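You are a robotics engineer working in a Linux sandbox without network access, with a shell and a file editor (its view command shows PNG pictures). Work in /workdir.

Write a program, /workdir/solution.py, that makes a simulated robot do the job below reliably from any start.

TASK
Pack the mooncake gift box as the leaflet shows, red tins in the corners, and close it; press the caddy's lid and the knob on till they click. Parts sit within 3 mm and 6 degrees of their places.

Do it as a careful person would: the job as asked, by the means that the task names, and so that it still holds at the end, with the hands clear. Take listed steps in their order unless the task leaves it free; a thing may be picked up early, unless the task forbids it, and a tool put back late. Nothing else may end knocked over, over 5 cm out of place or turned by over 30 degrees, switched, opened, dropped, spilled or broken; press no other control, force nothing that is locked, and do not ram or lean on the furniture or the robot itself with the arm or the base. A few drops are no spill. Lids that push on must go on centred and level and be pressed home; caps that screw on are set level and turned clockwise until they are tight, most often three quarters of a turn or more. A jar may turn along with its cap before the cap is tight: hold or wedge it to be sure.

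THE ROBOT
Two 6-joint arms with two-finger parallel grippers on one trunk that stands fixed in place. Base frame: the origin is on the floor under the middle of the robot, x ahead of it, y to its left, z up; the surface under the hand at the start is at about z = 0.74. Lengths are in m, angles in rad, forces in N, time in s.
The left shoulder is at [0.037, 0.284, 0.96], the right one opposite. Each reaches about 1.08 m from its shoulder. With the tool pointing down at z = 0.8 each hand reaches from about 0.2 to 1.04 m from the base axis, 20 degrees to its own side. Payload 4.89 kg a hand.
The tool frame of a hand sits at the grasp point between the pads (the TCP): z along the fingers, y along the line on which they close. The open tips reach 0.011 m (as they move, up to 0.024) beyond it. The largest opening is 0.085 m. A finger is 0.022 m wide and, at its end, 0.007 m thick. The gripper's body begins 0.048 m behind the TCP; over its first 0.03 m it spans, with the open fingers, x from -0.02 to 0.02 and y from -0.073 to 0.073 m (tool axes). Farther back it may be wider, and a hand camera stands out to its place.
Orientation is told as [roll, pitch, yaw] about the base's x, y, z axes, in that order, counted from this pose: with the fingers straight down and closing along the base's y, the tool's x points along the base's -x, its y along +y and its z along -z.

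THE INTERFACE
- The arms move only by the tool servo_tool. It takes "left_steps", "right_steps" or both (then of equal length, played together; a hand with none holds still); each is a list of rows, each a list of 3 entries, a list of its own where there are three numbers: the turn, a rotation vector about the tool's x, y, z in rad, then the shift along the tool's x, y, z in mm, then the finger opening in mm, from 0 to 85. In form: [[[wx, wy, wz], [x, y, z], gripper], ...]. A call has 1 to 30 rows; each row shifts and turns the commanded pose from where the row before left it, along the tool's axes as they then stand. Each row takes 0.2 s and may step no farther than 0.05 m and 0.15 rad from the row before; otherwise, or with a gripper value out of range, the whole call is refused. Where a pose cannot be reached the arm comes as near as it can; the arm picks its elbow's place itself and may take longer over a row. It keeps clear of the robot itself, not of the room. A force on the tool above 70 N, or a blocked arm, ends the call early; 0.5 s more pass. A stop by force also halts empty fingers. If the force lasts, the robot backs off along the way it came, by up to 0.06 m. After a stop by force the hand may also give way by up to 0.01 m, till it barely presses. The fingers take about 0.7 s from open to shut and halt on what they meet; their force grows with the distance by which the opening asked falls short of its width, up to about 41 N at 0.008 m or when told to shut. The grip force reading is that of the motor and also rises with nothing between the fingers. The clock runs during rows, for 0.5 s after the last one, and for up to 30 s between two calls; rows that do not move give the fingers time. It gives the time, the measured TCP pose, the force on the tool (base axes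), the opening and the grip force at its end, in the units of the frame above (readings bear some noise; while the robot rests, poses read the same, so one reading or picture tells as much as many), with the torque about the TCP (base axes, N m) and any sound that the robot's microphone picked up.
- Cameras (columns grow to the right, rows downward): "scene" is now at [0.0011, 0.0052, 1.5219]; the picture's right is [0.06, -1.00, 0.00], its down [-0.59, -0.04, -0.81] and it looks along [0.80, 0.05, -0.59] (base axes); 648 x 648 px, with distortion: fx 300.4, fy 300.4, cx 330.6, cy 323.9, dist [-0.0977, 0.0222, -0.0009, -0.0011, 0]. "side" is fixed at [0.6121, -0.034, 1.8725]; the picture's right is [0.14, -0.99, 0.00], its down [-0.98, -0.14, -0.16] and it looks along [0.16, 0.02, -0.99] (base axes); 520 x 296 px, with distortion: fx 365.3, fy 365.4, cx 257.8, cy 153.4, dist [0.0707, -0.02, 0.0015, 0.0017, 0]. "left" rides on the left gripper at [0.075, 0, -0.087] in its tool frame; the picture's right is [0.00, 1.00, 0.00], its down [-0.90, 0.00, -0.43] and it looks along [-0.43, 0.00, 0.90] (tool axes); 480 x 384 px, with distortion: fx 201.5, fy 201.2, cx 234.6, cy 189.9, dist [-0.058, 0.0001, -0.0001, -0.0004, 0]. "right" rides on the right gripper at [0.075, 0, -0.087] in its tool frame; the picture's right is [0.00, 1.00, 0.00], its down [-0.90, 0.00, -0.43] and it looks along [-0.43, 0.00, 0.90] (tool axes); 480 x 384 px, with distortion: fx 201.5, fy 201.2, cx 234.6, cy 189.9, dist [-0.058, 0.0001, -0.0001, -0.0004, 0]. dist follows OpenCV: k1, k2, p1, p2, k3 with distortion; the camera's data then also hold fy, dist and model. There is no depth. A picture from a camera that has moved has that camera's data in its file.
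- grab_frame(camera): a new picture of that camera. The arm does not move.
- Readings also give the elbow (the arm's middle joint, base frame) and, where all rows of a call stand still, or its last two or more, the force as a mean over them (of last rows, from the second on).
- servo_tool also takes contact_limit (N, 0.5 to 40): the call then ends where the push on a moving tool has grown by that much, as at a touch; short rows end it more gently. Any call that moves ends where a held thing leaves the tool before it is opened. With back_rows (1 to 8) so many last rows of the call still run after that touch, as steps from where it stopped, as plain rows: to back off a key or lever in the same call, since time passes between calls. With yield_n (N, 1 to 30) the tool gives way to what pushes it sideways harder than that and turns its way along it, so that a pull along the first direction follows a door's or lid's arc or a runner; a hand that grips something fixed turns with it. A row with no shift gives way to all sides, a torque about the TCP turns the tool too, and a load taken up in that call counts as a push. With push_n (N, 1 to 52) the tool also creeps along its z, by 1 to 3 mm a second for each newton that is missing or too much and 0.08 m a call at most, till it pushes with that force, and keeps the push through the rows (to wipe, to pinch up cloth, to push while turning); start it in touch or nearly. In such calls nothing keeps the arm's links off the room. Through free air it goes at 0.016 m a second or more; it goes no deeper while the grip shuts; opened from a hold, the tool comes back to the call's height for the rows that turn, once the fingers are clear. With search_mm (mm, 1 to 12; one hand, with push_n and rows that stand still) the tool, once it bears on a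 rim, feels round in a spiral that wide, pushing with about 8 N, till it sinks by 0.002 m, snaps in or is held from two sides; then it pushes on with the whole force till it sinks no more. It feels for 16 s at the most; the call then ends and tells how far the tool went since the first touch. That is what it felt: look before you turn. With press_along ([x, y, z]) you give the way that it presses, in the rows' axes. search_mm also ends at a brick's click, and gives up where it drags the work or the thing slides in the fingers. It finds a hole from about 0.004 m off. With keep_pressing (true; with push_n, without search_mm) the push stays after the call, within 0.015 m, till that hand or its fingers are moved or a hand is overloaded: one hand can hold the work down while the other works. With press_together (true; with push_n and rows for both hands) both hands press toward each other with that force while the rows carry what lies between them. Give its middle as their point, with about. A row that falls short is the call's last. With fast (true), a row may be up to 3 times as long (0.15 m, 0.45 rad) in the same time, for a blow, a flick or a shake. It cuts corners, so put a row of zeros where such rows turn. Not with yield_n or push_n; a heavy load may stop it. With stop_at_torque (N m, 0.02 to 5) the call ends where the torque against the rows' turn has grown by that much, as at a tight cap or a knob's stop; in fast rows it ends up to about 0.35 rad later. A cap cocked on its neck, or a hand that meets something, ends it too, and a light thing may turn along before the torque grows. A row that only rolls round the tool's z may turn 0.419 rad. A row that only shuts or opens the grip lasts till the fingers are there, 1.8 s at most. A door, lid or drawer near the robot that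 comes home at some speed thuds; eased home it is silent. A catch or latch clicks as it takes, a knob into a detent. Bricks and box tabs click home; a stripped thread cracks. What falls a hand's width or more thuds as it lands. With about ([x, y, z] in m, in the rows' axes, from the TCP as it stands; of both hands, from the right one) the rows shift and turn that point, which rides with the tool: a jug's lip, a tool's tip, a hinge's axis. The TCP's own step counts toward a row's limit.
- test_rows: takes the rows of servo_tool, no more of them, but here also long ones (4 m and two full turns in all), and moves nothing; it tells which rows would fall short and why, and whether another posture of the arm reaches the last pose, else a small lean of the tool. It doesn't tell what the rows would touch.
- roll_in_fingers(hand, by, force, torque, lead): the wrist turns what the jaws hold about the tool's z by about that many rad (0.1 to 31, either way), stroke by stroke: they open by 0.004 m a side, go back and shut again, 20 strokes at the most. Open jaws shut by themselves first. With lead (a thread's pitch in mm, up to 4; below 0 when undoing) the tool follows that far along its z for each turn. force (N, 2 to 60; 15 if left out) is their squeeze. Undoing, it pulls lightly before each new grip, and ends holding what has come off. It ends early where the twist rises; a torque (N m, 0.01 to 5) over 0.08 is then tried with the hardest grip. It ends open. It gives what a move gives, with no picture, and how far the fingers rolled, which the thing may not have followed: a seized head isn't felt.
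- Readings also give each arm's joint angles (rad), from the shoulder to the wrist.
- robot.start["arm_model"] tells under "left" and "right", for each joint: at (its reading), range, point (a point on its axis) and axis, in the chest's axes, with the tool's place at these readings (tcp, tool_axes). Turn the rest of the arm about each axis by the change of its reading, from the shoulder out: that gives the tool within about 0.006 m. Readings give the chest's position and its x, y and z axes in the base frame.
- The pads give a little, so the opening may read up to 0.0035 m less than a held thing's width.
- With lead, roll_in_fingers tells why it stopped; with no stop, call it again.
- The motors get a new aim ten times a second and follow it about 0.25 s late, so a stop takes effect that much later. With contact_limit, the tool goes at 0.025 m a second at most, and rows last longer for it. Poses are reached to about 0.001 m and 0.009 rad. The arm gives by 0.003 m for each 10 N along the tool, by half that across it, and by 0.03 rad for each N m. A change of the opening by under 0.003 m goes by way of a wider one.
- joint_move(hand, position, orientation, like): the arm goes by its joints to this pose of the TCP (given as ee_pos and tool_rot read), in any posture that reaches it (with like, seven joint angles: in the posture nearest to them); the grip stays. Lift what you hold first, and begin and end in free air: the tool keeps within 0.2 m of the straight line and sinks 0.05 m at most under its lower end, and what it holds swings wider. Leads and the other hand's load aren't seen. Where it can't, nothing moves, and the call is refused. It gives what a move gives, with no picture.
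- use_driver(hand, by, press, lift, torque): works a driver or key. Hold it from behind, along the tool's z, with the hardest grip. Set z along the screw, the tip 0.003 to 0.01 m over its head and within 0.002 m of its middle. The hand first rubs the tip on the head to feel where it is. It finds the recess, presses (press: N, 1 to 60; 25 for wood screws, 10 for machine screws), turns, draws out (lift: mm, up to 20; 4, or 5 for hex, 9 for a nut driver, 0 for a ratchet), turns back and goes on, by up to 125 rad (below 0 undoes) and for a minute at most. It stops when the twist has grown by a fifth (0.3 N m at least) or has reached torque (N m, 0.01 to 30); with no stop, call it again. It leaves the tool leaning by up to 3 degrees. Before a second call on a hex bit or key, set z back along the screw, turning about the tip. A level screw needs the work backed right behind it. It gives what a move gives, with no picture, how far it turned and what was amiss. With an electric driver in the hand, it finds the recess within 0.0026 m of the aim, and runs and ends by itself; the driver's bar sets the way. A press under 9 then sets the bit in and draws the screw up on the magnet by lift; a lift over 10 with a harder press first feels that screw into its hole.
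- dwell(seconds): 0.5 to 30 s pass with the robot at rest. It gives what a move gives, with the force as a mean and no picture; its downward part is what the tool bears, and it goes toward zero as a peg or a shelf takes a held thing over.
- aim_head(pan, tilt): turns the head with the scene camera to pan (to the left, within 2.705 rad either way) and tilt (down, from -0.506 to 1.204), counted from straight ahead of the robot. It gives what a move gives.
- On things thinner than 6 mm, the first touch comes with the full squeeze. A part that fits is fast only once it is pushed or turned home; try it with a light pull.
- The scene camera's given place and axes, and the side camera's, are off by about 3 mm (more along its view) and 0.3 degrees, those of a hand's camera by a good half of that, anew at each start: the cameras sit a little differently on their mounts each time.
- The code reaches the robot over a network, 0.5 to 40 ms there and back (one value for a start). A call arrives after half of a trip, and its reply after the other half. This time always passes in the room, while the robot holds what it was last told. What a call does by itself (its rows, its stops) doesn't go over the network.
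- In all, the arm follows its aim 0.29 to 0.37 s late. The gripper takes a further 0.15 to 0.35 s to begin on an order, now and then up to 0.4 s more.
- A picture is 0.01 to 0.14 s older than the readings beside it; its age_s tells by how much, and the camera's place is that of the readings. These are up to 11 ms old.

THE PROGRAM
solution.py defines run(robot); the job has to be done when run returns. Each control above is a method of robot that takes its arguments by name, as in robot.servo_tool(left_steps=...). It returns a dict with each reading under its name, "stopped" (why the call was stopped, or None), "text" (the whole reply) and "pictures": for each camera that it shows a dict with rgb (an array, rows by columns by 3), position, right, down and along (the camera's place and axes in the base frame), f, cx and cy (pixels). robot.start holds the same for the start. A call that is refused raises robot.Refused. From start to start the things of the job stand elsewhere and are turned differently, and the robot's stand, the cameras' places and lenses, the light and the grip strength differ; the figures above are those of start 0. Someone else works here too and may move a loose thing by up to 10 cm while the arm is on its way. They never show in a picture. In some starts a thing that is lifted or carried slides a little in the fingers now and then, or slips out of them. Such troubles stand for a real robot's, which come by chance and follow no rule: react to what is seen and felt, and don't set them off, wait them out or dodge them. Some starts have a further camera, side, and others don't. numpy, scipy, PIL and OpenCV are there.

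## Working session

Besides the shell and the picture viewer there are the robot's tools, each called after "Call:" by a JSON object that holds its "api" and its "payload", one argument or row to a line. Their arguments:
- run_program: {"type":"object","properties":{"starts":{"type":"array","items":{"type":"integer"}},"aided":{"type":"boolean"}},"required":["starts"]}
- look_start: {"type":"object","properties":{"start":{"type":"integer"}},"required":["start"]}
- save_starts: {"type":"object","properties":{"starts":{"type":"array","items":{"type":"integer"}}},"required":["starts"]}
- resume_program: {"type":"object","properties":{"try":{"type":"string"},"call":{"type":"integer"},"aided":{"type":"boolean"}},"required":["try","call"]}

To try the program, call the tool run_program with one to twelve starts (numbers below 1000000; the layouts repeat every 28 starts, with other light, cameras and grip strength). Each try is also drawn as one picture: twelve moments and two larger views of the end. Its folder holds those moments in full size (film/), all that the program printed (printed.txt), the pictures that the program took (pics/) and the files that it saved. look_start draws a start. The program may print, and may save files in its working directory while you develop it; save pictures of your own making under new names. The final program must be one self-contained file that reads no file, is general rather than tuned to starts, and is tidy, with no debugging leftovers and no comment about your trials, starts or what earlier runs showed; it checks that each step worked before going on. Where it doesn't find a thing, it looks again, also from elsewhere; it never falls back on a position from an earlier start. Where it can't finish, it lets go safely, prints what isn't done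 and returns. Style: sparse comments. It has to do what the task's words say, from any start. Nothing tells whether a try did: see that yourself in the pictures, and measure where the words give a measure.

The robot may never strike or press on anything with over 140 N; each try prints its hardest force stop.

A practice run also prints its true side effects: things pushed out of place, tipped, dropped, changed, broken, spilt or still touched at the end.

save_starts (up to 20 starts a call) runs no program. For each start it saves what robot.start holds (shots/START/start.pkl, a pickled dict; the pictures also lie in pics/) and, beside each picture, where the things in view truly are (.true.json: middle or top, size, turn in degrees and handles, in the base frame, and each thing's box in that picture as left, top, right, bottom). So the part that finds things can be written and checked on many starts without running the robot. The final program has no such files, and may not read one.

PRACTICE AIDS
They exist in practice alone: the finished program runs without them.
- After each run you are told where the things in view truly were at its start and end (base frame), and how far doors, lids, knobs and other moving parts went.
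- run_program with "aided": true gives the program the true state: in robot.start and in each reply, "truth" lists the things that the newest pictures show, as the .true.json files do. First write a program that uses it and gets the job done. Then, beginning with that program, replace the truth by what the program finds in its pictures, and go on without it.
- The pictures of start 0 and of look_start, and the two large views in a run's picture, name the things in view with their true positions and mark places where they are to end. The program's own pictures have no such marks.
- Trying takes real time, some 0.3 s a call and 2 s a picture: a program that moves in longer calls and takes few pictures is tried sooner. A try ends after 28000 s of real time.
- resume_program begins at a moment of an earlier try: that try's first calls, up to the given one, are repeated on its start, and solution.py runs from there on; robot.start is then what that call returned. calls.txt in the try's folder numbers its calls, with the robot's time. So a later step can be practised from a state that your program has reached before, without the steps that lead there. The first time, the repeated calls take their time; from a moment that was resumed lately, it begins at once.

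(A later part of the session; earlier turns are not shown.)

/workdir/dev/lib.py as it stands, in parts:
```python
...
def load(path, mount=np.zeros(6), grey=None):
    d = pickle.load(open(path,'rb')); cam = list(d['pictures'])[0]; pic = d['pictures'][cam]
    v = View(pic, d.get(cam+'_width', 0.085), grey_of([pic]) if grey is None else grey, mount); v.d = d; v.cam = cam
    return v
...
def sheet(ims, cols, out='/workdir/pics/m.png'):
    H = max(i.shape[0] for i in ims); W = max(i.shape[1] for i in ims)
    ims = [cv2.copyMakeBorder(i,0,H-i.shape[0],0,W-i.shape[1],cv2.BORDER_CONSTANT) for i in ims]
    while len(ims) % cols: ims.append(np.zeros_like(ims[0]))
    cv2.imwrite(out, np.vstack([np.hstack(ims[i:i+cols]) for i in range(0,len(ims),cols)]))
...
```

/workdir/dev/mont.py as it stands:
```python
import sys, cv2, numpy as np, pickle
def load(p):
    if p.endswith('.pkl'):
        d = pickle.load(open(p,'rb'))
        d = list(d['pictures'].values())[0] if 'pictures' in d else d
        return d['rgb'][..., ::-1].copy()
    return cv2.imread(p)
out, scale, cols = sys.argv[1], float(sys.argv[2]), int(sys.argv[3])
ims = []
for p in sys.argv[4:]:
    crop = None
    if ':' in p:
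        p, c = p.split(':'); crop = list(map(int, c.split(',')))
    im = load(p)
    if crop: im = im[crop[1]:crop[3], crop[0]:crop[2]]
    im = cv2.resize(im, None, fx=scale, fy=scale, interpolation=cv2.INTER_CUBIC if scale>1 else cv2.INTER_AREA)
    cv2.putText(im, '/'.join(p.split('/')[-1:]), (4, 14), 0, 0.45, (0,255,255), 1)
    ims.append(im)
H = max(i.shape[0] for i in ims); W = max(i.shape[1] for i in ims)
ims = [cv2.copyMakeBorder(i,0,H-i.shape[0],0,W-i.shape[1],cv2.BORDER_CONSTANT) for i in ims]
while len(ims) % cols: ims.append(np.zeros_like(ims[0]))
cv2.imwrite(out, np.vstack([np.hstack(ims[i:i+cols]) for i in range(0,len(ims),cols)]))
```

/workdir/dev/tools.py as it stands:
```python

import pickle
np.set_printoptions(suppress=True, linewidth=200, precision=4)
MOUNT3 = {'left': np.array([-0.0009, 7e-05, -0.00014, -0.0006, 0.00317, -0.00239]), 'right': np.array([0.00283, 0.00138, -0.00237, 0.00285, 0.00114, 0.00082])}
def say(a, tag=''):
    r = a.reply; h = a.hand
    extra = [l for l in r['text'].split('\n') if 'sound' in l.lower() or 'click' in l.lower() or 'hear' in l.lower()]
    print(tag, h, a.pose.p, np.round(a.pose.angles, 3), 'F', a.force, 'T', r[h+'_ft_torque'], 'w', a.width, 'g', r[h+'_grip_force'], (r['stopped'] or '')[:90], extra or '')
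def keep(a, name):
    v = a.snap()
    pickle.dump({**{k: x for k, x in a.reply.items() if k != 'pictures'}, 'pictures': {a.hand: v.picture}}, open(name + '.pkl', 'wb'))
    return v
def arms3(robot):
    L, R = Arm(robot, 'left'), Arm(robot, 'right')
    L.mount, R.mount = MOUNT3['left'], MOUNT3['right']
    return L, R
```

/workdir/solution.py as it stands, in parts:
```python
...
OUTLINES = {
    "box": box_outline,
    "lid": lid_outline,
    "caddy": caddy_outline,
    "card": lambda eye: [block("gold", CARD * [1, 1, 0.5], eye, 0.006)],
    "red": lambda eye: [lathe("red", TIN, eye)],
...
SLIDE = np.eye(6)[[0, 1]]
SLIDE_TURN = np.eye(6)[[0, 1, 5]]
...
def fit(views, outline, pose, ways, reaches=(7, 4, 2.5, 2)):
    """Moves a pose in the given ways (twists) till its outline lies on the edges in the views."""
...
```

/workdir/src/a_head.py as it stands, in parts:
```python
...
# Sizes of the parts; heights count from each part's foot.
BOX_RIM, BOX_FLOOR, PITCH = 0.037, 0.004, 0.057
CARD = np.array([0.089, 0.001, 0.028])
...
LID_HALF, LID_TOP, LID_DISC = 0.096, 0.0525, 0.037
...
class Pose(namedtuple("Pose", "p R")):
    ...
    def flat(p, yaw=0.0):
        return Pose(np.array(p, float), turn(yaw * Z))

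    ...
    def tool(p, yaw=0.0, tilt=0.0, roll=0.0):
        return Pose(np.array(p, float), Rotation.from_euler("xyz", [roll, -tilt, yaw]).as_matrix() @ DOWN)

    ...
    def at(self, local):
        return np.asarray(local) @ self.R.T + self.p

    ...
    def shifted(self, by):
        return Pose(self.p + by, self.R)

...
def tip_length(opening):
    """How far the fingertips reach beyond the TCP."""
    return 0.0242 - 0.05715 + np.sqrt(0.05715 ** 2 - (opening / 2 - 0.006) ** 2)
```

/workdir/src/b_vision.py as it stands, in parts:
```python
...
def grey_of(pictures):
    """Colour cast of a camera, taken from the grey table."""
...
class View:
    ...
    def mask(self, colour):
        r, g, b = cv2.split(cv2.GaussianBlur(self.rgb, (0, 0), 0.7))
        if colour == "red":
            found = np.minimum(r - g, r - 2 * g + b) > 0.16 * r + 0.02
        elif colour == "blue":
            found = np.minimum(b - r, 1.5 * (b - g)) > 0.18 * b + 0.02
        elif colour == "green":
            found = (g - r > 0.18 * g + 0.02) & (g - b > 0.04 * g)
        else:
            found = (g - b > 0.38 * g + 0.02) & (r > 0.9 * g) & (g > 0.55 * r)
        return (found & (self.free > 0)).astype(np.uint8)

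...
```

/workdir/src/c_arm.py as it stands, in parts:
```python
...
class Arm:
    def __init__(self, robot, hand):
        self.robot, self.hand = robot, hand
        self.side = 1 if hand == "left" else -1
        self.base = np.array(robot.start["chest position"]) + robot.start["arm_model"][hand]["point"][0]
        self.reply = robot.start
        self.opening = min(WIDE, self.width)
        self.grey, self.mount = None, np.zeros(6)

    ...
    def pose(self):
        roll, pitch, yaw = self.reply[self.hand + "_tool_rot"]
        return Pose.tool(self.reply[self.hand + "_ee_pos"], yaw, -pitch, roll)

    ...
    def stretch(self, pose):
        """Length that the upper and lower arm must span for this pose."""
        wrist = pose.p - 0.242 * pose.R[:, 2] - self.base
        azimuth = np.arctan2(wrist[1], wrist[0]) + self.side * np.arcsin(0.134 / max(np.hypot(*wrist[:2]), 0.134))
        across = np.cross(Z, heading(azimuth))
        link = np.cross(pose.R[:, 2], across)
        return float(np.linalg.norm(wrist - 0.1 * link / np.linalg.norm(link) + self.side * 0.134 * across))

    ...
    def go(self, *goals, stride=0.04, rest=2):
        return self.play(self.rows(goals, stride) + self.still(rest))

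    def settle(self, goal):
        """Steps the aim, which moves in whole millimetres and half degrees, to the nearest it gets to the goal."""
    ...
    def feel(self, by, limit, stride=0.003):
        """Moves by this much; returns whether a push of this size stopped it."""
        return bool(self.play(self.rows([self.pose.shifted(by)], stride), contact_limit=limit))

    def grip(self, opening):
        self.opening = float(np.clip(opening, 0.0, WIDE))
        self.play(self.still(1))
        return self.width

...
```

```bash
cd /workdir && cut -c1-200 runs/008_start3/printed.txt | head -60; python dev/mont.py pics/m.png 1 4 runs/008_start3/{card0_a,card0_b,card0_c,card0_d,card2_b,card2_c,card2_d,card3_c,card3_d,box1}.pkl
```

```text
[0.8805 0.1813 0.74  ] 0.0006718714097899554 0.5597826086956522
card 0 [ 0.6533 -0.147   0.745 ] -1.5863828993647775 1.0 1.0
False
down left [ 0.6531 -0.1479  0.7851] [-1.587 -0.002  0.003] F [ 1.2 -0.6 -0.8] T [0.02, 0.0, -0.01] w 0.0215 g 0.2  
shut left [ 0.6531 -0.1479  0.7851] [-1.587 -0.002  0.003] F [ 0.4 -0.8  0.2] T [0.0, -0.01, 0.0] w 0.0023 g 18.5  
pull left [ 0.6531 -0.148   0.7969] [-1.587 -0.002  0.003] F [-0.1 -0.4 -0.6] T [0.03, 0.0, -0.01] w 0.0023 g 18.4  
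up left [ 0.6523 -0.1483  0.8552] [-1.586 -0.    -0.005] F [ 0.1 -0.4 -0.5] T [0.03, 0.02, 0.01] w 0.0023 g 18.0  
over left [0.8801 0.1526 0.824 ] [-0.001 -0.     0.002] F [ 0.5 -0.7  0.2] T [0.02, 0.0, 0.03] w 0.0023 g 18.5  
  goal [0.8806 0.153  0.7841] [ 0.0007 -0.002   0.003 ]
True
in left [0.8792 0.1523 0.7871] [-0.001 -0.002  0.002] F [-1.6  0.2  0.6] T [-0.01, 0.0, 0.0] w 0.0023 g 18.3 stopped in row 15 (left hand): the force on the tool changed by as much as was asked; the  
  gap [-1.3958 -0.6859  3.    ]
time_s: 32.0
left_ee_pos: [0.8792, 0.1523, 0.7871]
left_tool_rot: [0.002, 0.002, -0.001]
left_wrist_force: [-1.6, 0.2, 0.6]
left_ft_torque: [-0.01, 0.0, 0.0]
left_width: 0.0023
left_grip_force: 18.3
left_joint angles: [0.161, 1.103, 0.0, 0.784, 1.885, 1.573, 0.159]
left_elbow: [0.4315, 0.3514, 1.1502]
right_ee_pos: [0.4988, -0.4996, 0.9999]
right_tool_rot: [0.0, 0.0, 0.0]
right_wrist_force: [-0.1, -0.5, 0.1]
right_ft_torque: [0.0, -0.01, -0.01]
right_width: 0.0853
right_grip_force: 0.0
right_joint angles: [-0.485, -0.096, 0.0, 2.035, 1.939, 1.571, -0.483]
right_elbow: [0.0284, -0.3951, 1.3837]
left joints allow a turn about the tool's z of: [3.142, -2.793]
chest position: [-0.0001, -0.0002, 0.96]
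chest axes: [[1.0, 0.0, 0.0], [0.0, 1.0, 0.0], [0.0, 0.0, 1.0]]
head pan, tilt: [0.061, 0.913]
stopped in row 15 (left hand): the force on the tool changed by as much as was asked; the commanded pose now lies on the row's line, as far along as the tool got
open left [0.8792 0.1523 0.787 ] [-0.001 -0.002  0.002] F [ 0.6 -0.3 -0.6] T [-0.03, 0.0, 0.01] w 0.0218 g 0.0  
card 1 [ 0.689  -0.1475  0.745 ] -1.5869098814488505 0.8888888888888888 1.0
False
down left [ 0.6891 -0.1487  0.7847] [-1.588 -0.     0.003] F [ 0.7 -0.4  0.2] T [-0.02, 0.0, -0.02] w 0.0218 g 0.0  
shut left [ 0.6892 -0.1487  0.7847] [-1.588  0.002 -0.005] F [0.6 0.2 0.4] T [0.01, -0.03, 0.0] w 0.0023 g 18.1  
pull left [ 0.6892 -0.1485  0.7968] [-1.588  0.002  0.004] F [ 0.5 -0.1 -0.5] T [0.0, -0.02, 0.02] w 0.0023 g 18.5  
up left [ 0.6875 -0.1485  0.855 ] [-1.588 -0.005 -0.003] F [ 0.6 -1.3 -0.4] T [0.02, 0.01, 0.05] w 0.0023 g 18.4  
over left [0.881  0.2102 0.8233] [ 0.     0.004 -0.009] F [-0.2 -0.2  0.4] T [0.0, 0.02, 0.0] w 0.0023 g 18.9  
  goal [0.8808 0.2101 0.7837] [-0.0003  0.002  -0.005 ]
True
in left [0.881  0.2096 0.7865] [ 0.007  0.002 -0.007] F [-0.6  1.1  0.4] T [-0.02, -0.01, -0.02] w 0.0023 g 18.6 stopped in row 15 (left hand): the force on the tool changed by as much as was asked; t
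  gap [ 0.2442 -0.4893  2.8   ]
open left [0.881  0.2097 0.7865] [ 0.007  0.002 -0.007] F [ 0.8  0.2 -0.1] T [-0.01, 0.02, -0.01] w 0.0219 g 0.1  
card 2 [ 0.7253 -0.1478  0.745 ] -1.5884048471453156 0.9166666666666666 1.0
False
down left [ 0.7251 -0.1494  0.7846] [-1.588  0.002  0.002] F [ 0.2 -0.2  0.2] T [-0.05, -0.03, -0.01] w 0.0219 g 0.0  
shut left [ 0.7251 -0.1494  0.7846] [-1.588  0.002  0.002] F [-0.4  0.6 -0.4] T [-0.01, -0.02, -0.01] w 0.0022 g 18.6  
pull left [ 0.725  -0.1485  0.7974] [-1.588  0.002  0.002] F [ 0.6 -0.2  0.1] T [-0.02, -0.02, 0.0] w 0.0022 g 18.6  
up left [ 0.7259 -0.1488  0.8557] [-1.589 -0.005 -0.007] F [ 1.4 -0.4  0.3] T [-0.01, 0.01, 0.0] w 0.0022 g 17.8  
over left [0.9092 0.1813 0.824 ] [-1.567  0.005  0.004] F [-0.4  0.  -0.1] T [-0.01, 0.0, 0.01] w 0.0022 g 18.1  
  goal [0.9092 0.1809 0.7836] [-1.5711  0.002   0.002 ]
True
in left [0.9098 0.1802 0.7866] [-1.567  0.004  0.004] F [ 0.7 -0.7  1.6] T [0.05, -0.02, 0.04] w 0.0022 g 18.2 stopped in row 15 (left hand): the force on the tool changed by as much as was asked; the
  gap [ 0.6132 -0.7068  3.    ]
open left [0.9098 0.1802 0.7866] [-1.567  0.004  0.004] F [ 0.2 -0.4  0. ] T [-0.01, 0.0, 0.03] w 0.0223 g 0.1  
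card 3 [ 0.7615 -0.1483  0.745 ] -1.5847553611391734 0.984375 1.0
```

View /workdir/pics/m.png

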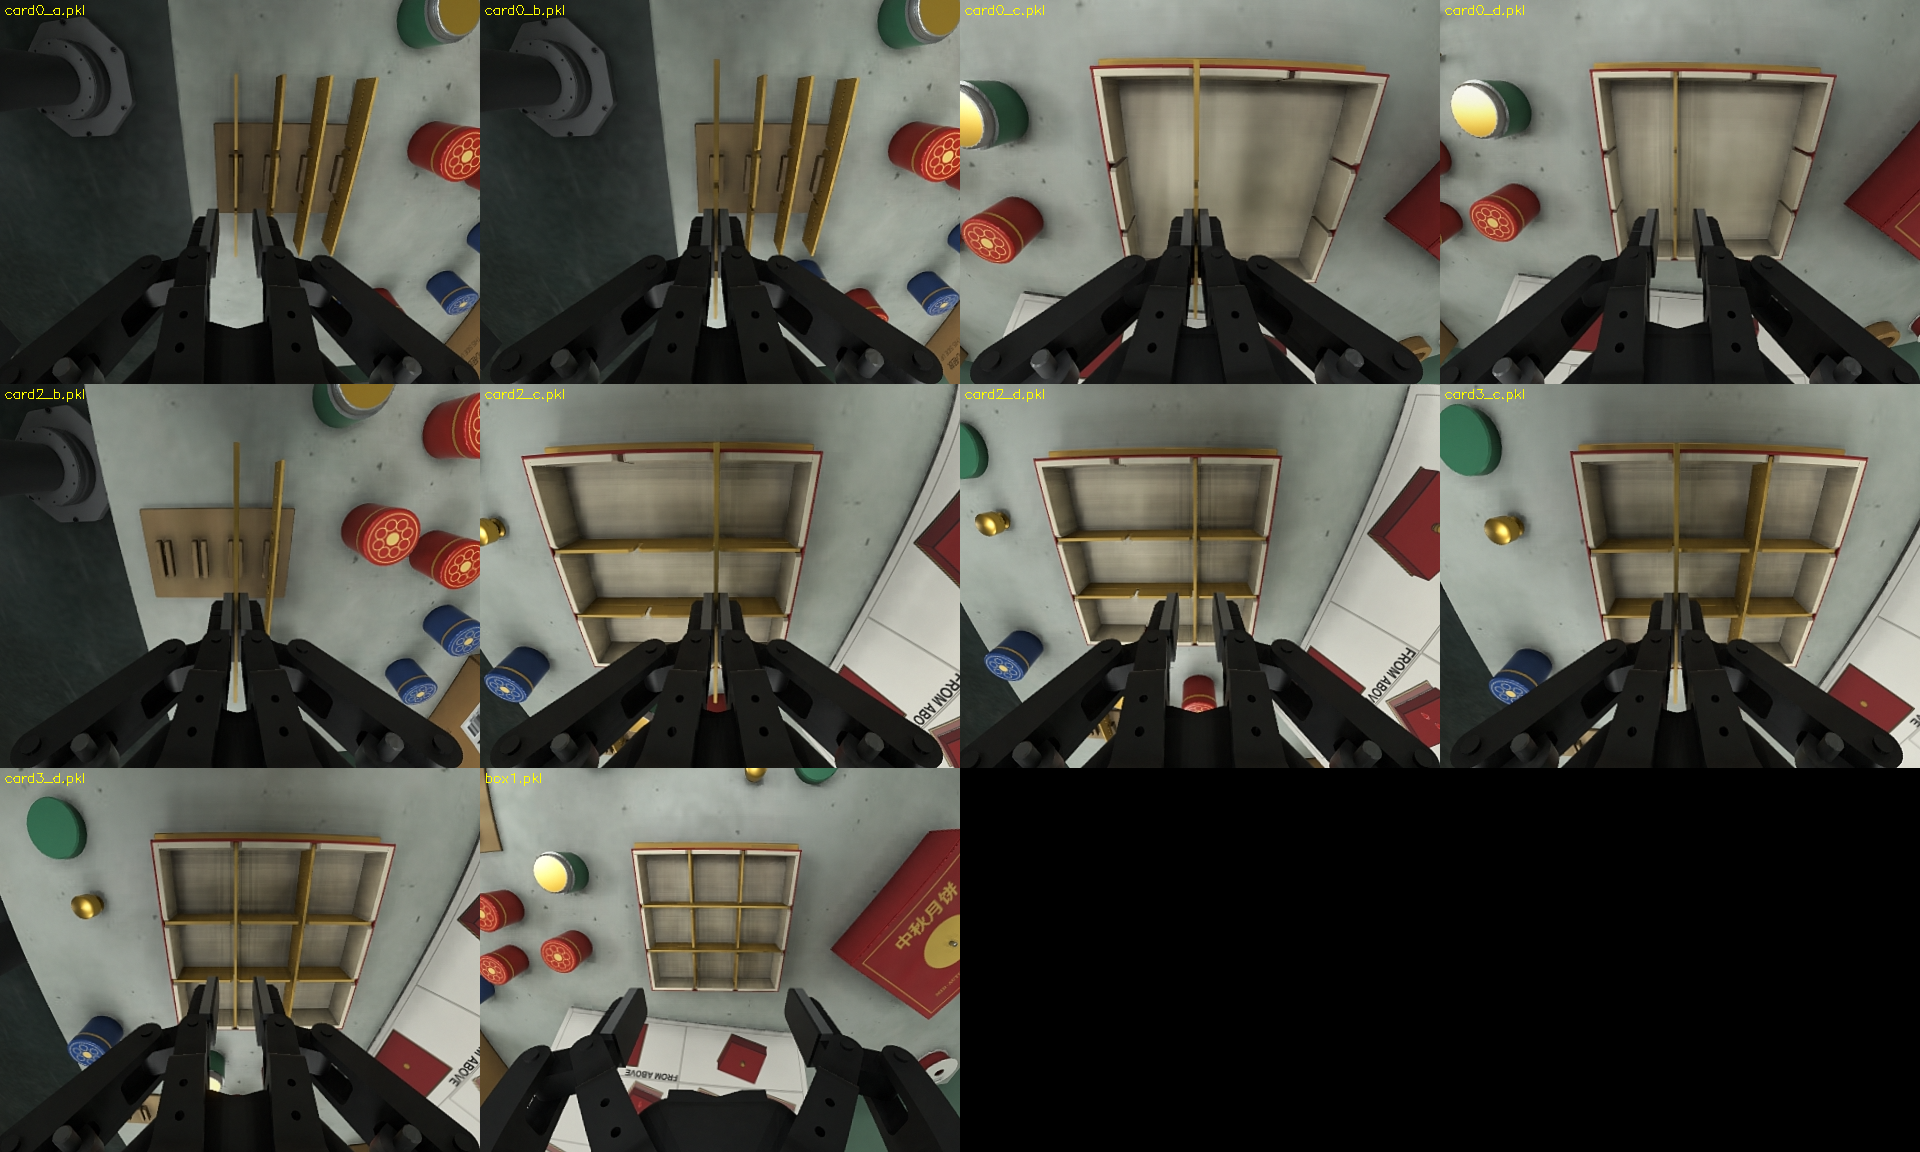

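```bash
cd /workdir && tail -3 runs/008_start3/calls.txt | cut -c1-200; sed -i 's|self.base = np.array(robot.start\["chest position"\]) + robot.start\["arm_model"\]\[hand\]\["point"\]\[0\]|self.base = np.array(robot.start["chest position"]) + [0.06, 0.42 * self.side, 0.0]|' src/c_arm.py && sed -i 's/BOX_RIM, BOX_FLOOR, PITCH = 0.037, 0.004/BOX_RIM, BOX_FLOOR, PITCH = 0.037, 0.006/' src/a_head.py
cat > dev/t2.py <<'E'

def grasp(p, zmin, yaw, tilt, width):
    g = Pose.tool([0, 0, 0], yaw, tilt)
    x = 0.008 * np.sin(tilt)
    low = g.at([0.011, 0, tip_length(width)])[2]
    pad = g.at([x, 0, tip_length(width) - 0.003])
    return g.shifted(np.array([p[0] - pad[0], p[1] - pad[1], zmin - low]))

def look(L, kind, p, yaw, tilt, name, width=0.05, yaw0=0, ways=SLIDE):
    g = grasp(p, 0.85, yaw, tilt, width)
    L.go(Pose.tool([*L.pose.p[:2], 0.89], *L.pose.angles), g, rest=3)
    v = keep(L, name)
    f = fit([v], OUTLINES[kind], Pose.flat([*p[:2], 0.74], yaw0), ways); print(kind, f.pose.p, f.pose.yaw, f.support, f.seen, 'stretch', L.stretch(g))
    return f.pose

def take(L, p, zmin, yaw, tilt, width, name, squeeze=0.008):
    g = grasp(p, zmin, yaw, tilt, width)
    L.go(g.shifted(0.02 * Z)); L.settle(g.shifted(0.02 * Z))
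    print(L.feel(-0.02 * Z, 4)); L.settle(g); say(L, 'down')
    L.grip(width - squeeze); say(L, 'shut')
    L.go(Pose.tool([*g.p[:2], 0.89], yaw, tilt), stride=0.02); say(L, 'up')
    keep(L, name)

def run(robot):
    L, R = arms3(robot)
    box = Pose.flat([0.8806, 0.1814, 0.74], -0.003)
    for k, (p, cell, tilt, y0, y1) in enumerate([([0.917, -0.029], (1, -1), 0.3, -0.4, -0.4), ([0.857, -0.119], (-1, -1), 0.55, -0.6, -0.785)]):
        L.opening = 0.066
        p = look(L, 'red', p, y0, tilt, 'tin%d_a' % k).p
        take(L, p, 0.772, y0, tilt, 0.05, 'tin%d_b' % k)
        t = grasp(box.at([cell[0] * PITCH, cell[1] * PITCH, 0]), 0.772 + BOX_FLOOR, y1, tilt, 0.05)
        L.go(t.shifted(0.08 * Z), t.shifted(0.04 * Z)); L.settle(t.shifted(0.04 * Z)); say(L, 'over')
        keep(L, 'tin%d_c' % k)
        print(L.feel(-0.044 * Z, 5)); say(L, 'in'); print('  gap', (L.pose.p - t.p) * 1000)
        L.grip(0.058); say(L, 'open')
        L.go(t.shifted(0.07 * Z), stride=0.02)
        keep(L, 'tin%d_d' % k)
    L.opening = 0.066
    caddy = look(L, 'caddy', [0.814, -0.009], -0.4, 0.2, 'caddy_a').p
    cap = look(L, 'cap', [0.694, 0.287], 0, 0, 'cap_a').p
    take(L, cap, 0.742, 0, 0, 0.05, 'cap_b')
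    t = grasp(caddy, 0.742 + 0.030, -0.4, 0, 0.05)
    print('stretch', L.stretch(t))
    L.go(t.shifted(0.08 * Z), t.shifted(0.018 * Z)); L.settle(t.shifted(0.018 * Z)); say(L, 'over')
    keep(L, 'cap_c')
    for lim in (3, 8, 15, 25):
        print(L.feel(-0.02 * Z, lim, 0.002)); say(L, 'on'); print('  gap', (L.pose.p - t.p) * 1000)
        if L.clicked: print(L.reply['text'][-400:]); break
    keep(L, 'cap_d')
    L.go(L.pose.shifted(0.03 * Z), stride=0.005); say(L, 'lift')
    keep(L, 'cap_e')
    print(L.feel(-0.04 * Z, 3)); say(L, 'back')
    L.grip(0.066); L.go(t.shifted(0.08 * Z)); keep(L, 'cap_f')
    L.opening = 0.04
    lid = look(L, 'lid', [0.8854, 0.4858], 0, 0, 'lid_a', 0.02, 2.616, SLIDE_TURN)
    knob = look(L, 'knob', [0.7105, 0.2207], 0, 0, 'knob_a', 0.02).p
    take(L, knob, 0.748, 0, 0, 0.021, 'knob_b')
    t = grasp(lid.p, 0.748 + LID_TOP, 0, 0, 0.021)
    L.go(t.shifted(0.06 * Z), t.shifted(0.016 * Z)); L.settle(t.shifted(0.016 * Z)); say(L, 'over')
    keep(L, 'knob_c')
    for lim in (3, 8, 15, 25):
        print(L.feel(-0.02 * Z, lim, 0.002)); say(L, 'on'); print('  gap', (L.pose.p - t.p) * 1000)
        if L.clicked: print(L.reply['text'][-400:]); break
    keep(L, 'knob_d')
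    L.go(L.pose.shifted(0.03 * Z), stride=0.005); say(L, 'lift')
    keep(L, 'knob_e')
E
cat src/*.py dev/tools.py dev/t2.py > solution.py
```

```text
85 127.8 s grab_frame
86 131.6 s servo_tool
87 131.6 s grab_frame
```

Call:
{"api": "resume_program", "payload": {
  "try": "008_start3",
  "call": 86
}}

```text
start 3: the program ran to its end; ended at 257 s after 84 calls; force stops 0; side effects: mc lid is still touched; mc knob is still touched; picture: runs/009_start3/film.png
truly, at the start (base frame, m): mooncake box base middle [0.88, 0.181, 0.758], turned 180.0 degrees; slotted card divider middle [0.653, -0.148, 0.759], turned -91.0 degrees; slotted card divider middle [0.689, -0.148, 0.759], turned -91.0 degrees; slotted card divider middle [0.725, -0.149, 0.759], turned -91.0 degrees; slotted card divider middle [0.761, -0.149, 0.759], turned -91.0 degrees; lotus mooncake tin middle [0.917, -0.029, 0.762], turned -127.0 degrees; lotus mooncake tin middle [0.87, -0.362, 0.762], turned 47.0 degrees; lotus mooncake tin middle [0.857, -0.119, 0.762], turned -22.0 degrees; lotus mooncake tin middle [0.94, -0.145, 0.762], turned 12.0 degrees; bean mooncake tin middle [0.676, 0.052, 0.762], turned -29.0 degrees; bean mooncake tin middle [0.771, -0.299, 0.762], turned -132.0 degrees; bean mooncake tin middle [0.997, -0.241, 0.762], turned 114.0 degrees; bean mooncake tin middle [0.975, -0.335, 0.762], turned -139.0 degrees; tea caddy middle [0.814, -0.009, 0.76], turned -108.0 degrees; mooncake box lid middle [0.886, 0.485, 0.771], turned 150.0 degrees; tea caddy lid middle [0.694, 0.287, 0.746], turned -65.0 degrees
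truly, at the end (base frame, m): mooncake box base middle [0.881, 0.183, 0.758], turned 179.0 degrees; slotted card divider middle [0.88, 0.155, 0.776], turned -2.0 degrees; slotted card divider middle [0.689, -0.148, 0.759], turned -91.0 degrees; slotted card divider middle [0.725, -0.149, 0.759], turned -91.0 degrees; slotted card divider middle [0.761, -0.149, 0.759], turned -91.0 degrees; lotus mooncake tin middle [0.937, 0.125, 0.769], turned -127.0 degrees; lotus mooncake tin middle [0.87, -0.362, 0.762], turned 47.0 degrees; lotus mooncake tin middle [0.825, 0.126, 0.769], turned -34.0 degrees; lotus mooncake tin middle [0.94, -0.145, 0.762], turned 12.0 degrees; bean mooncake tin middle [0.676, 0.052, 0.762], turned -29.0 degrees; bean mooncake tin middle [0.771, -0.299, 0.762], turned -132.0 degrees; bean mooncake tin middle [0.997, -0.241, 0.762], turned 114.0 degrees; bean mooncake tin middle [0.975, -0.335, 0.762], turned -139.0 degrees; tea caddy middle [0.812, -0.008, 0.76], turned -108.0 degrees; mooncake box lid middle [0.885, 0.484, 0.788], turned 150.0 degrees; tea caddy lid middle [0.812, -0.008, 0.778], turned -88.0 degrees
t hand): the force on the tool changed by as much as was asked; the c 
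  gap [-0.1878 -0.0767  3.2508]
True
on left [ 0.8144 -0.0092  0.7892] [-0.401  0.009 -0.001] F [ 0.4  0.8 -0.1] T [0.0, -0.05, -0.02] w 0.0494 g 22.8 stopped in row 11 (left hand): the force on the tool changed by as much as was asked; the  ['heard: snap']
  gap [ 0.8122 -0.5767 -3.7492]
False
on left [ 0.8146 -0.0091  0.7757] [-0.401  0.007 -0.003] F [ 0.  -0.6 11.3] T [0.09, -0.01, 0.0] w 0.0493 g 22.8  
  gap [  1.0122  -0.4767 -17.2492]
lift left [ 0.8131 -0.009   0.7987] [-0.401 -0.    -0.005] F [ 0.9  0.3 -0.3] T [-0.02, -0.03, 0.02] w 0.0493 g 22.2  
True
back left [ 0.8137 -0.0088  0.7759] [-0.401  0.002 -0.005] F [-0.1 -0.4  0.4] T [0.01, -0.02, 0.01] w 0.0493 g 22.1 stopped in row 10 (left hand): the force on the tool changed by as much as was asked; the  
lid [0.8853 0.4856 0.74  ] 2.615881946396419 0.9541284403669725 0.8014705882352942 stretch 0.7340032116797397
knob [0.7102 0.2206 0.74  ] 0.0 0.9090909090909091 1.0 stretch 0.5881398015099096
False
down left [0.7106 0.2203 0.7722] [-0.004  0.002  0.   ] F [-0.8  0.4 -0.2] T [-0.03, 0.03, 0.03] w 0.0401 g 0.0  
shut left [0.7106 0.2203 0.7721] [-0.004  0.002  0.002] F [0.4 0.8 0.3] T [0.01, -0.01, 0.03] w 0.0221 g 23.6  
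up left [0.7107 0.2204 0.8906] [ 0.005 -0.003  0.   ] F [ 1.   0.6 -0.5] T [-0.01, -0.03, -0.03] w 0.0221 g 23.7  
over left [0.8857 0.4851 0.8402] [-0.003  0.002 -0.002] F [ 0.5  0.3 -0.6] T [-0.04, -0.01, 0.01] w 0.0221 g 23.0  
True
on left [0.8863 0.4844 0.833 ] [-0.003  0.002 -0.002] F [-0.7 -0.3 -0.7] T [0.02, 0.02, -0.01] w 0.0221 g 23.5 stopped in row 7 (left hand): the force on the tool changed by as much as was asked; the c 
  gap [ 0.9533 -1.1646  8.4774]
True
on left [0.8856 0.4837 0.8256] [-0.003  0.002 -0.002] F [0.4 0.  0.3] T [0.0, -0.01, 0.0] w 0.0221 g 23.5 stopped in row 8 (left hand): the force on the tool changed by as much as was asked; the c ['heard: snap']
  gap [ 0.2533 -1.8646  1.0774]
True
on left [0.8858 0.4837 0.8256] [-0.005  0.004 -0.002] F [-1.   0.3  2.7] T [0.0, -0.03, -0.01] w 0.0221 g 23.5 stopped in row 6 (left hand): the force on the tool changed by as much as was asked; the c 
  gap [ 0.4533 -1.8646  1.0774]
False
on left [0.887  0.4836 0.8176] [-0.005  0.009 -0.   ] F [-3.1 -0.2 22.5] T [-0.04, 0.07, -0.01] w 0.0216 g 22.8  
  gap [ 1.6533 -1.9646 -6.9226]
lift left [0.8859 0.4836 0.8349] [-0.003  0.002 -0.002] F [-0.9 -0.2 -1.5] T [0.01, 0.04, 0.01] w 0.0216 g 22.6
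```

```bash
cd /workdir && cut -c1-150 runs/009_start3/printed.txt | head -42; python dev/mont.py pics/m.png 1 4 runs/009_start3/{tin0_a,tin0_b,tin0_c,tin1_b,tin1_c,tin1_d,cap_b,cap_c,cap_e,cap_f,knob_b,knob_c,knob_d,knob_e,lid_a,caddy_a}.pkl
```

```text
red [ 0.9178 -0.0292  0.74  ] 0.0 1.0 1.0 stretch 0.7958922249596536
False
down left [ 0.9148 -0.0278  0.7955] [-0.4    0.299  0.   ] F [-0.2  0.1  0.5] T [0.0, 0.0, -0.04] w 0.066 g 0.2  
shut left [ 0.9147 -0.0277  0.7956] [-0.4    0.299  0.   ] F [ 0.4 -0.2  0.3] T [0.04, 0.02, -0.01] w 0.0496 g 20.8  
up left [ 0.9152 -0.0276  0.89  ] [-0.4    0.299  0.   ] F [ 0.5  0.3 -0.6] T [-0.01, 0.01, -0.01] w 0.0496 g 21.5  
over left [0.9347 0.1251 0.8412] [-0.401  0.299  0.   ] F [1.2 0.4 0.1] T [-0.03, 0.05, -0.02] w 0.0496 g 20.5  
True
in left [0.9346 0.1247 0.8025] [-0.401  0.299  0.   ] F [ 0.3 -0.1  0.2] T [0.05, -0.01, -0.02] w 0.0496 g 21.0 stopped in row 15 (left hand): the for
  gap [-0.0234 -0.7153  1.2358]
open left [0.9346 0.1247 0.8024] [-0.401  0.299  0.   ] F [-0.2  0.1 -0.3] T [-0.02, -0.02, 0.0] w 0.0589 g 0.1  
red [ 0.8574 -0.1195  0.74  ] 0.0 0.9615384615384616 1.0 stretch 0.7365050923326028
False
down left [ 0.8526 -0.1157  0.7958] [-0.604  0.553  0.   ] F [-0.6 -1.1  0.5] T [0.0, -0.03, -0.03] w 0.0665 g 0.0  
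shut left [ 0.8538 -0.1153  0.7958] [-0.6    0.548 -0.003] F [0.7 0.1 0.7] T [-0.02, 0.01, -0.01] w 0.0493 g 20.6  
up left [ 0.8516 -0.1165  0.8907] [-0.6    0.548 -0.005] F [ 0.  -0.9 -1.2] T [0.0, -0.01, 0.03] w 0.0493 g 21.1  
over left [0.8198 0.1283 0.8416] [-0.78   0.55  -0.004] F [-0.8 -0.6 -1.3] T [0.02, -0.01, 0.01] w 0.0493 g 20.4  
True
in left [0.8203 0.1281 0.8101] [-0.785  0.549 -0.002] F [ 0.4 -0.4  0.1] T [0.01, 0.02, 0.01] w 0.0493 g 20.4 stopped in row 14 (left hand): the force
  gap [ 0.9856 -0.5828  8.4907]
open left [0.8202 0.128  0.8104] [-0.785  0.549 -0.002] F [ 0.1 -0.6  1.2] T [0.01, 0.0, -0.02] w 0.0582 g 0.1  
caddy [ 0.8136 -0.0086  0.74  ] 0.0 0.8 1.0 stretch 0.7205345959946761
cap [0.6937 0.2875 0.74  ] 0.0 0.7857142857142857 1.0 stretch 0.5553256744623485
False
down left [0.6944 0.2877 0.763 ] [ 0.004 -0.    -0.004] F [ 0.1  0.3 -0.4] T [0.01, 0.01, 0.0] w 0.0666 g 0.1  
shut left [0.6944 0.2877 0.763 ] [ 0.004 -0.    -0.004] F [-0.3  1.2  0.7] T [-0.03, 0.02, 0.0] w 0.0494 g 23.0  
up left [0.6936 0.2878 0.8903] [ 0.004 -0.    -0.004] F [ 0.3 -0.2  0.8] T [-0.02, -0.01, 0.02] w 0.0494 g 23.5  
stretch 0.7602290133045855
over left [ 0.8133 -0.0083  0.8114] [-0.403  0.002 -0.002] F [ 0.5 -0.6  0.1] T [-0.02, -0.01, 0.01] w 0.0494 g 23.5  
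True
on left [ 0.8132 -0.0086  0.7962] [-0.403  0.002 -0.002] F [ 0.4  0.  -0.1] T [0.01, -0.01, 0.0] w 0.0494 g 23.5 stopped in row 10 (left hand): the fo
  gap [-0.3878  0.0233  3.2508]
True
on left [ 0.8134 -0.0087  0.7962] [-0.403  0.002 -0.002] F [0.2 0.8 0.4] T [0.0, -0.02, 0.0] w 0.0494 g 22.9 stopped in row 5 (left hand): the force o
  gap [-0.1878 -0.0767  3.2508]
True
on left [ 0.8144 -0.0092  0.7892] [-0.401  0.009 -0.001] F [ 0.4  0.8 -0.1] T [0.0, -0.05, -0.02] w 0.0494 g 22.8 stopped in row 11 (left hand): the f
  gap [ 0.8122 -0.5767 -3.7492]
False
on left [ 0.8146 -0.0091  0.7757] [-0.401  0.007 -0.003] F [ 0.  -0.6 11.3] T [0.09, -0.01, 0.0] w 0.0493 g 22.8  
  gap [  1.0122  -0.4767 -17.2492]
lift left [ 0.8131 -0.009   0.7987] [-0.401 -0.    -0.005] F [ 0.9  0.3 -0.3] T [-0.02, -0.03, 0.02] w 0.0493 g 22.2  
True
```

View /workdir/pics/m.png

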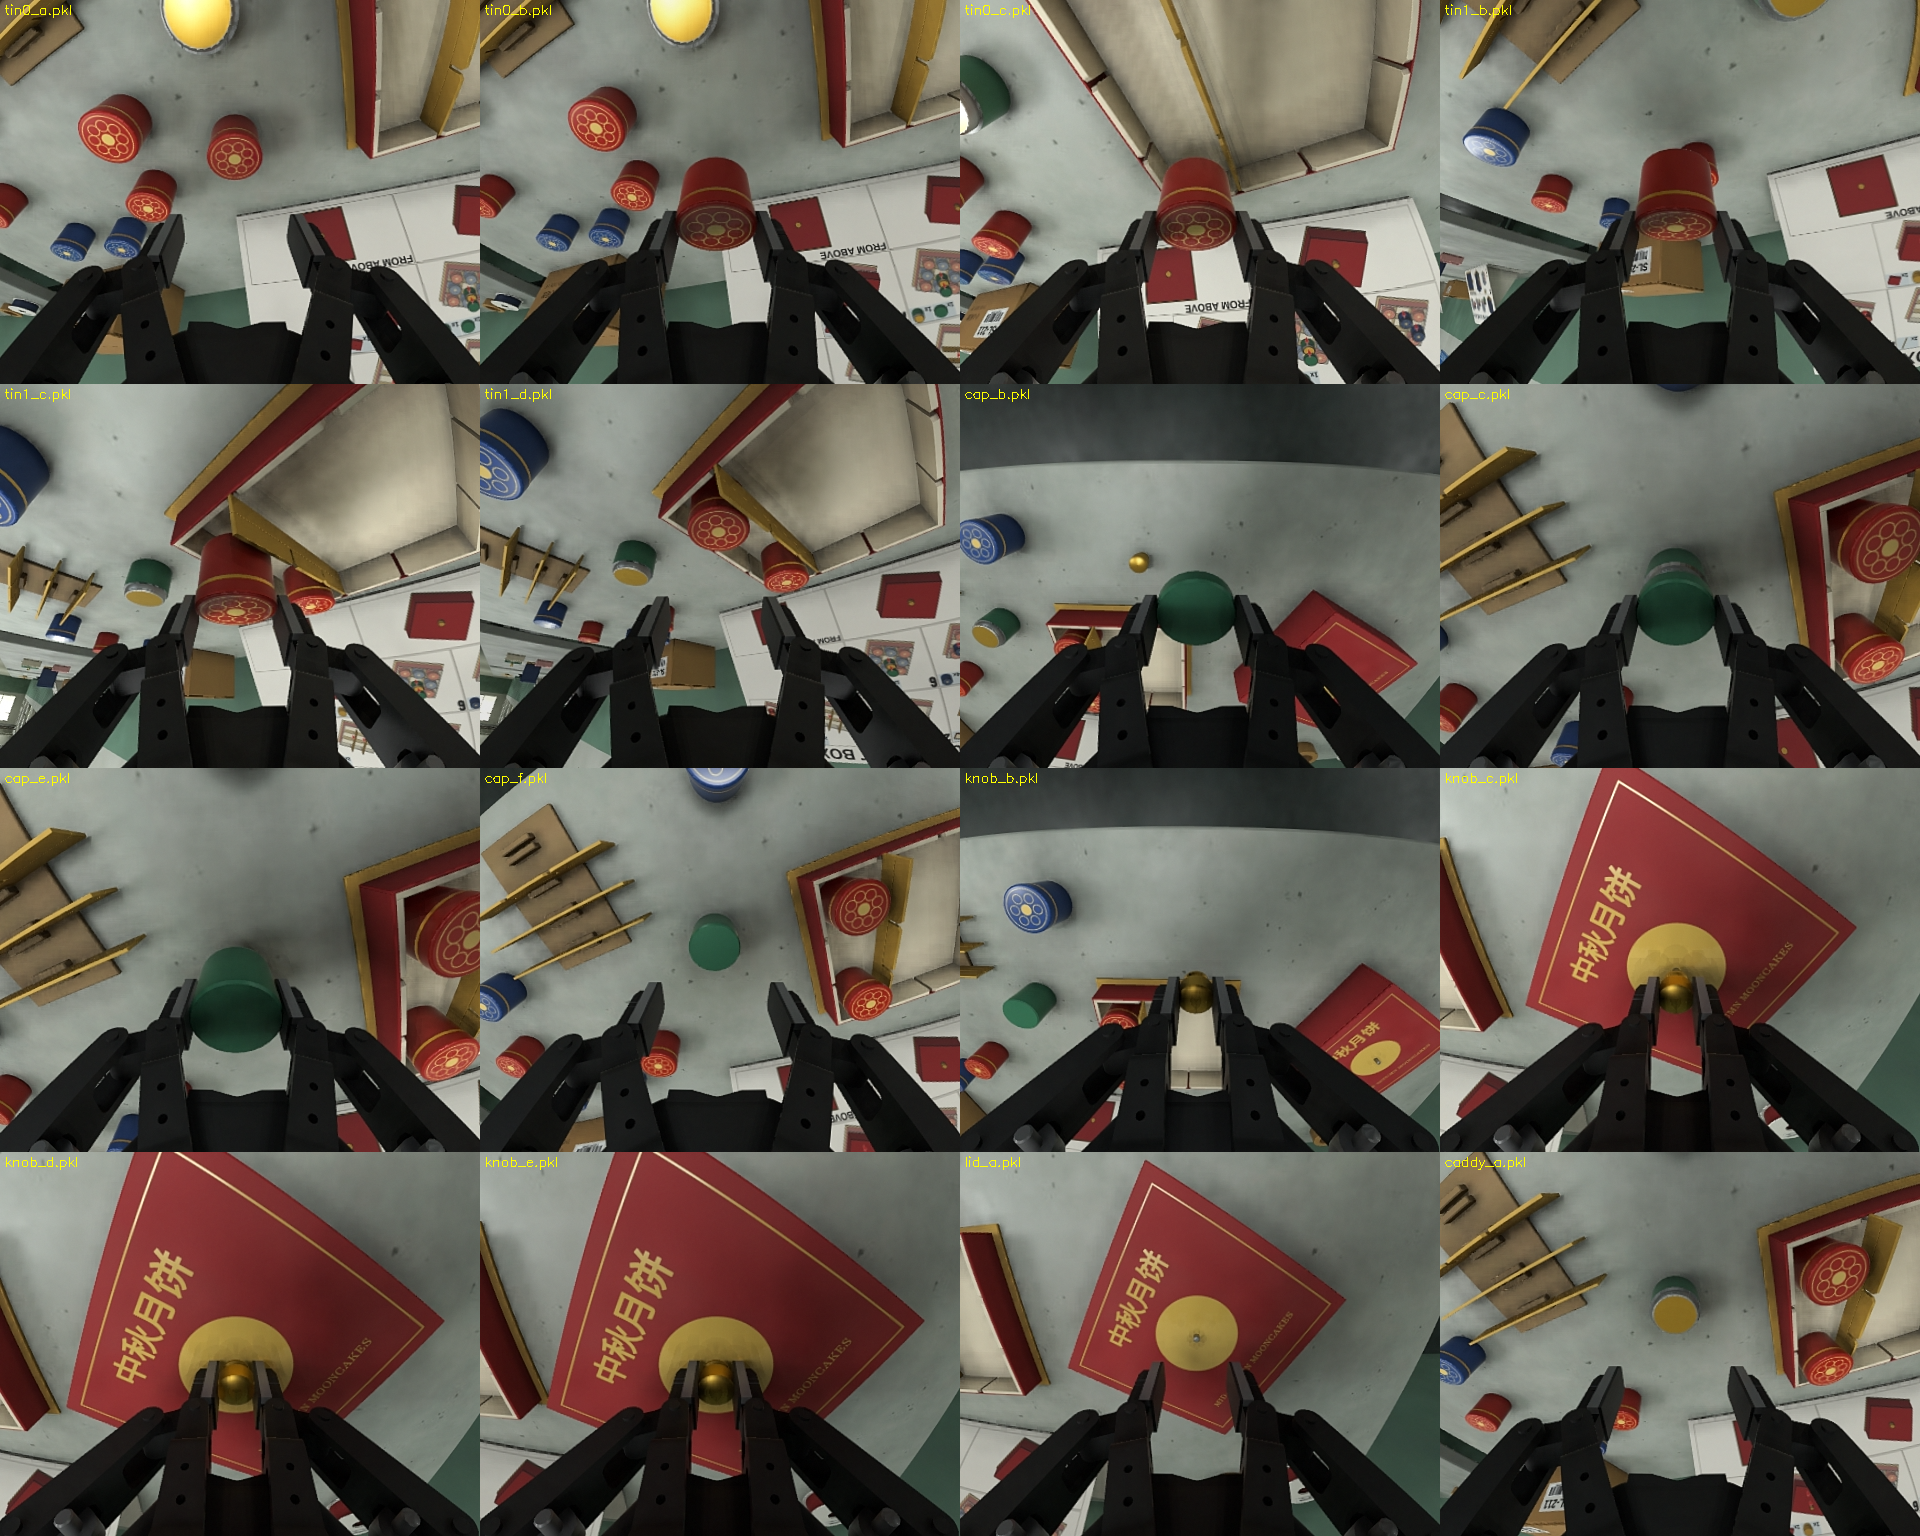

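```bash
cd /workdir && sed -i 's/BOX_RIM, BOX_FLOOR, PITCH = 0.037, 0.006/BOX_RIM, BOX_FLOOR, PITCH = 0.037, 0.007/' src/a_head.py && cat > dev/masks.py <<'E'
from lib import *
ims=[]
for s in sys.argv[1:]:
    st,ids=s.split(':')
    vs=[load(f'../runs/007_start{st}/s{i}.pkl') for i in range(8)]
    for i in map(int,ids):
        g=grey_of([v.picture for v in vs if v.cam==vs[i].cam]); v=load(f'../runs/007_start{st}/s{i}.pkl',grey=g)
        im=v.picture['rgb'][:320,:,::-1]; m=np.zeros_like(im)
        for c,col in (('red',(0,0,255)),('blue',(255,80,0)),('green',(0,200,0)),('gold',(0,220,255))): m[v.mask(c)[:320]>0]=col
        ims+= [im,m]
sheet(ims,4)
E
cd dev && sed -i 's/found = (g - b > 0.38 \* g + 0.02)/found = (g - b > 0.48 * g + 0.02)/' ../src/b_vision.py && python masks.py 0:05 1:05 2:14 5:35 9:05
```

```text
(no output)
```

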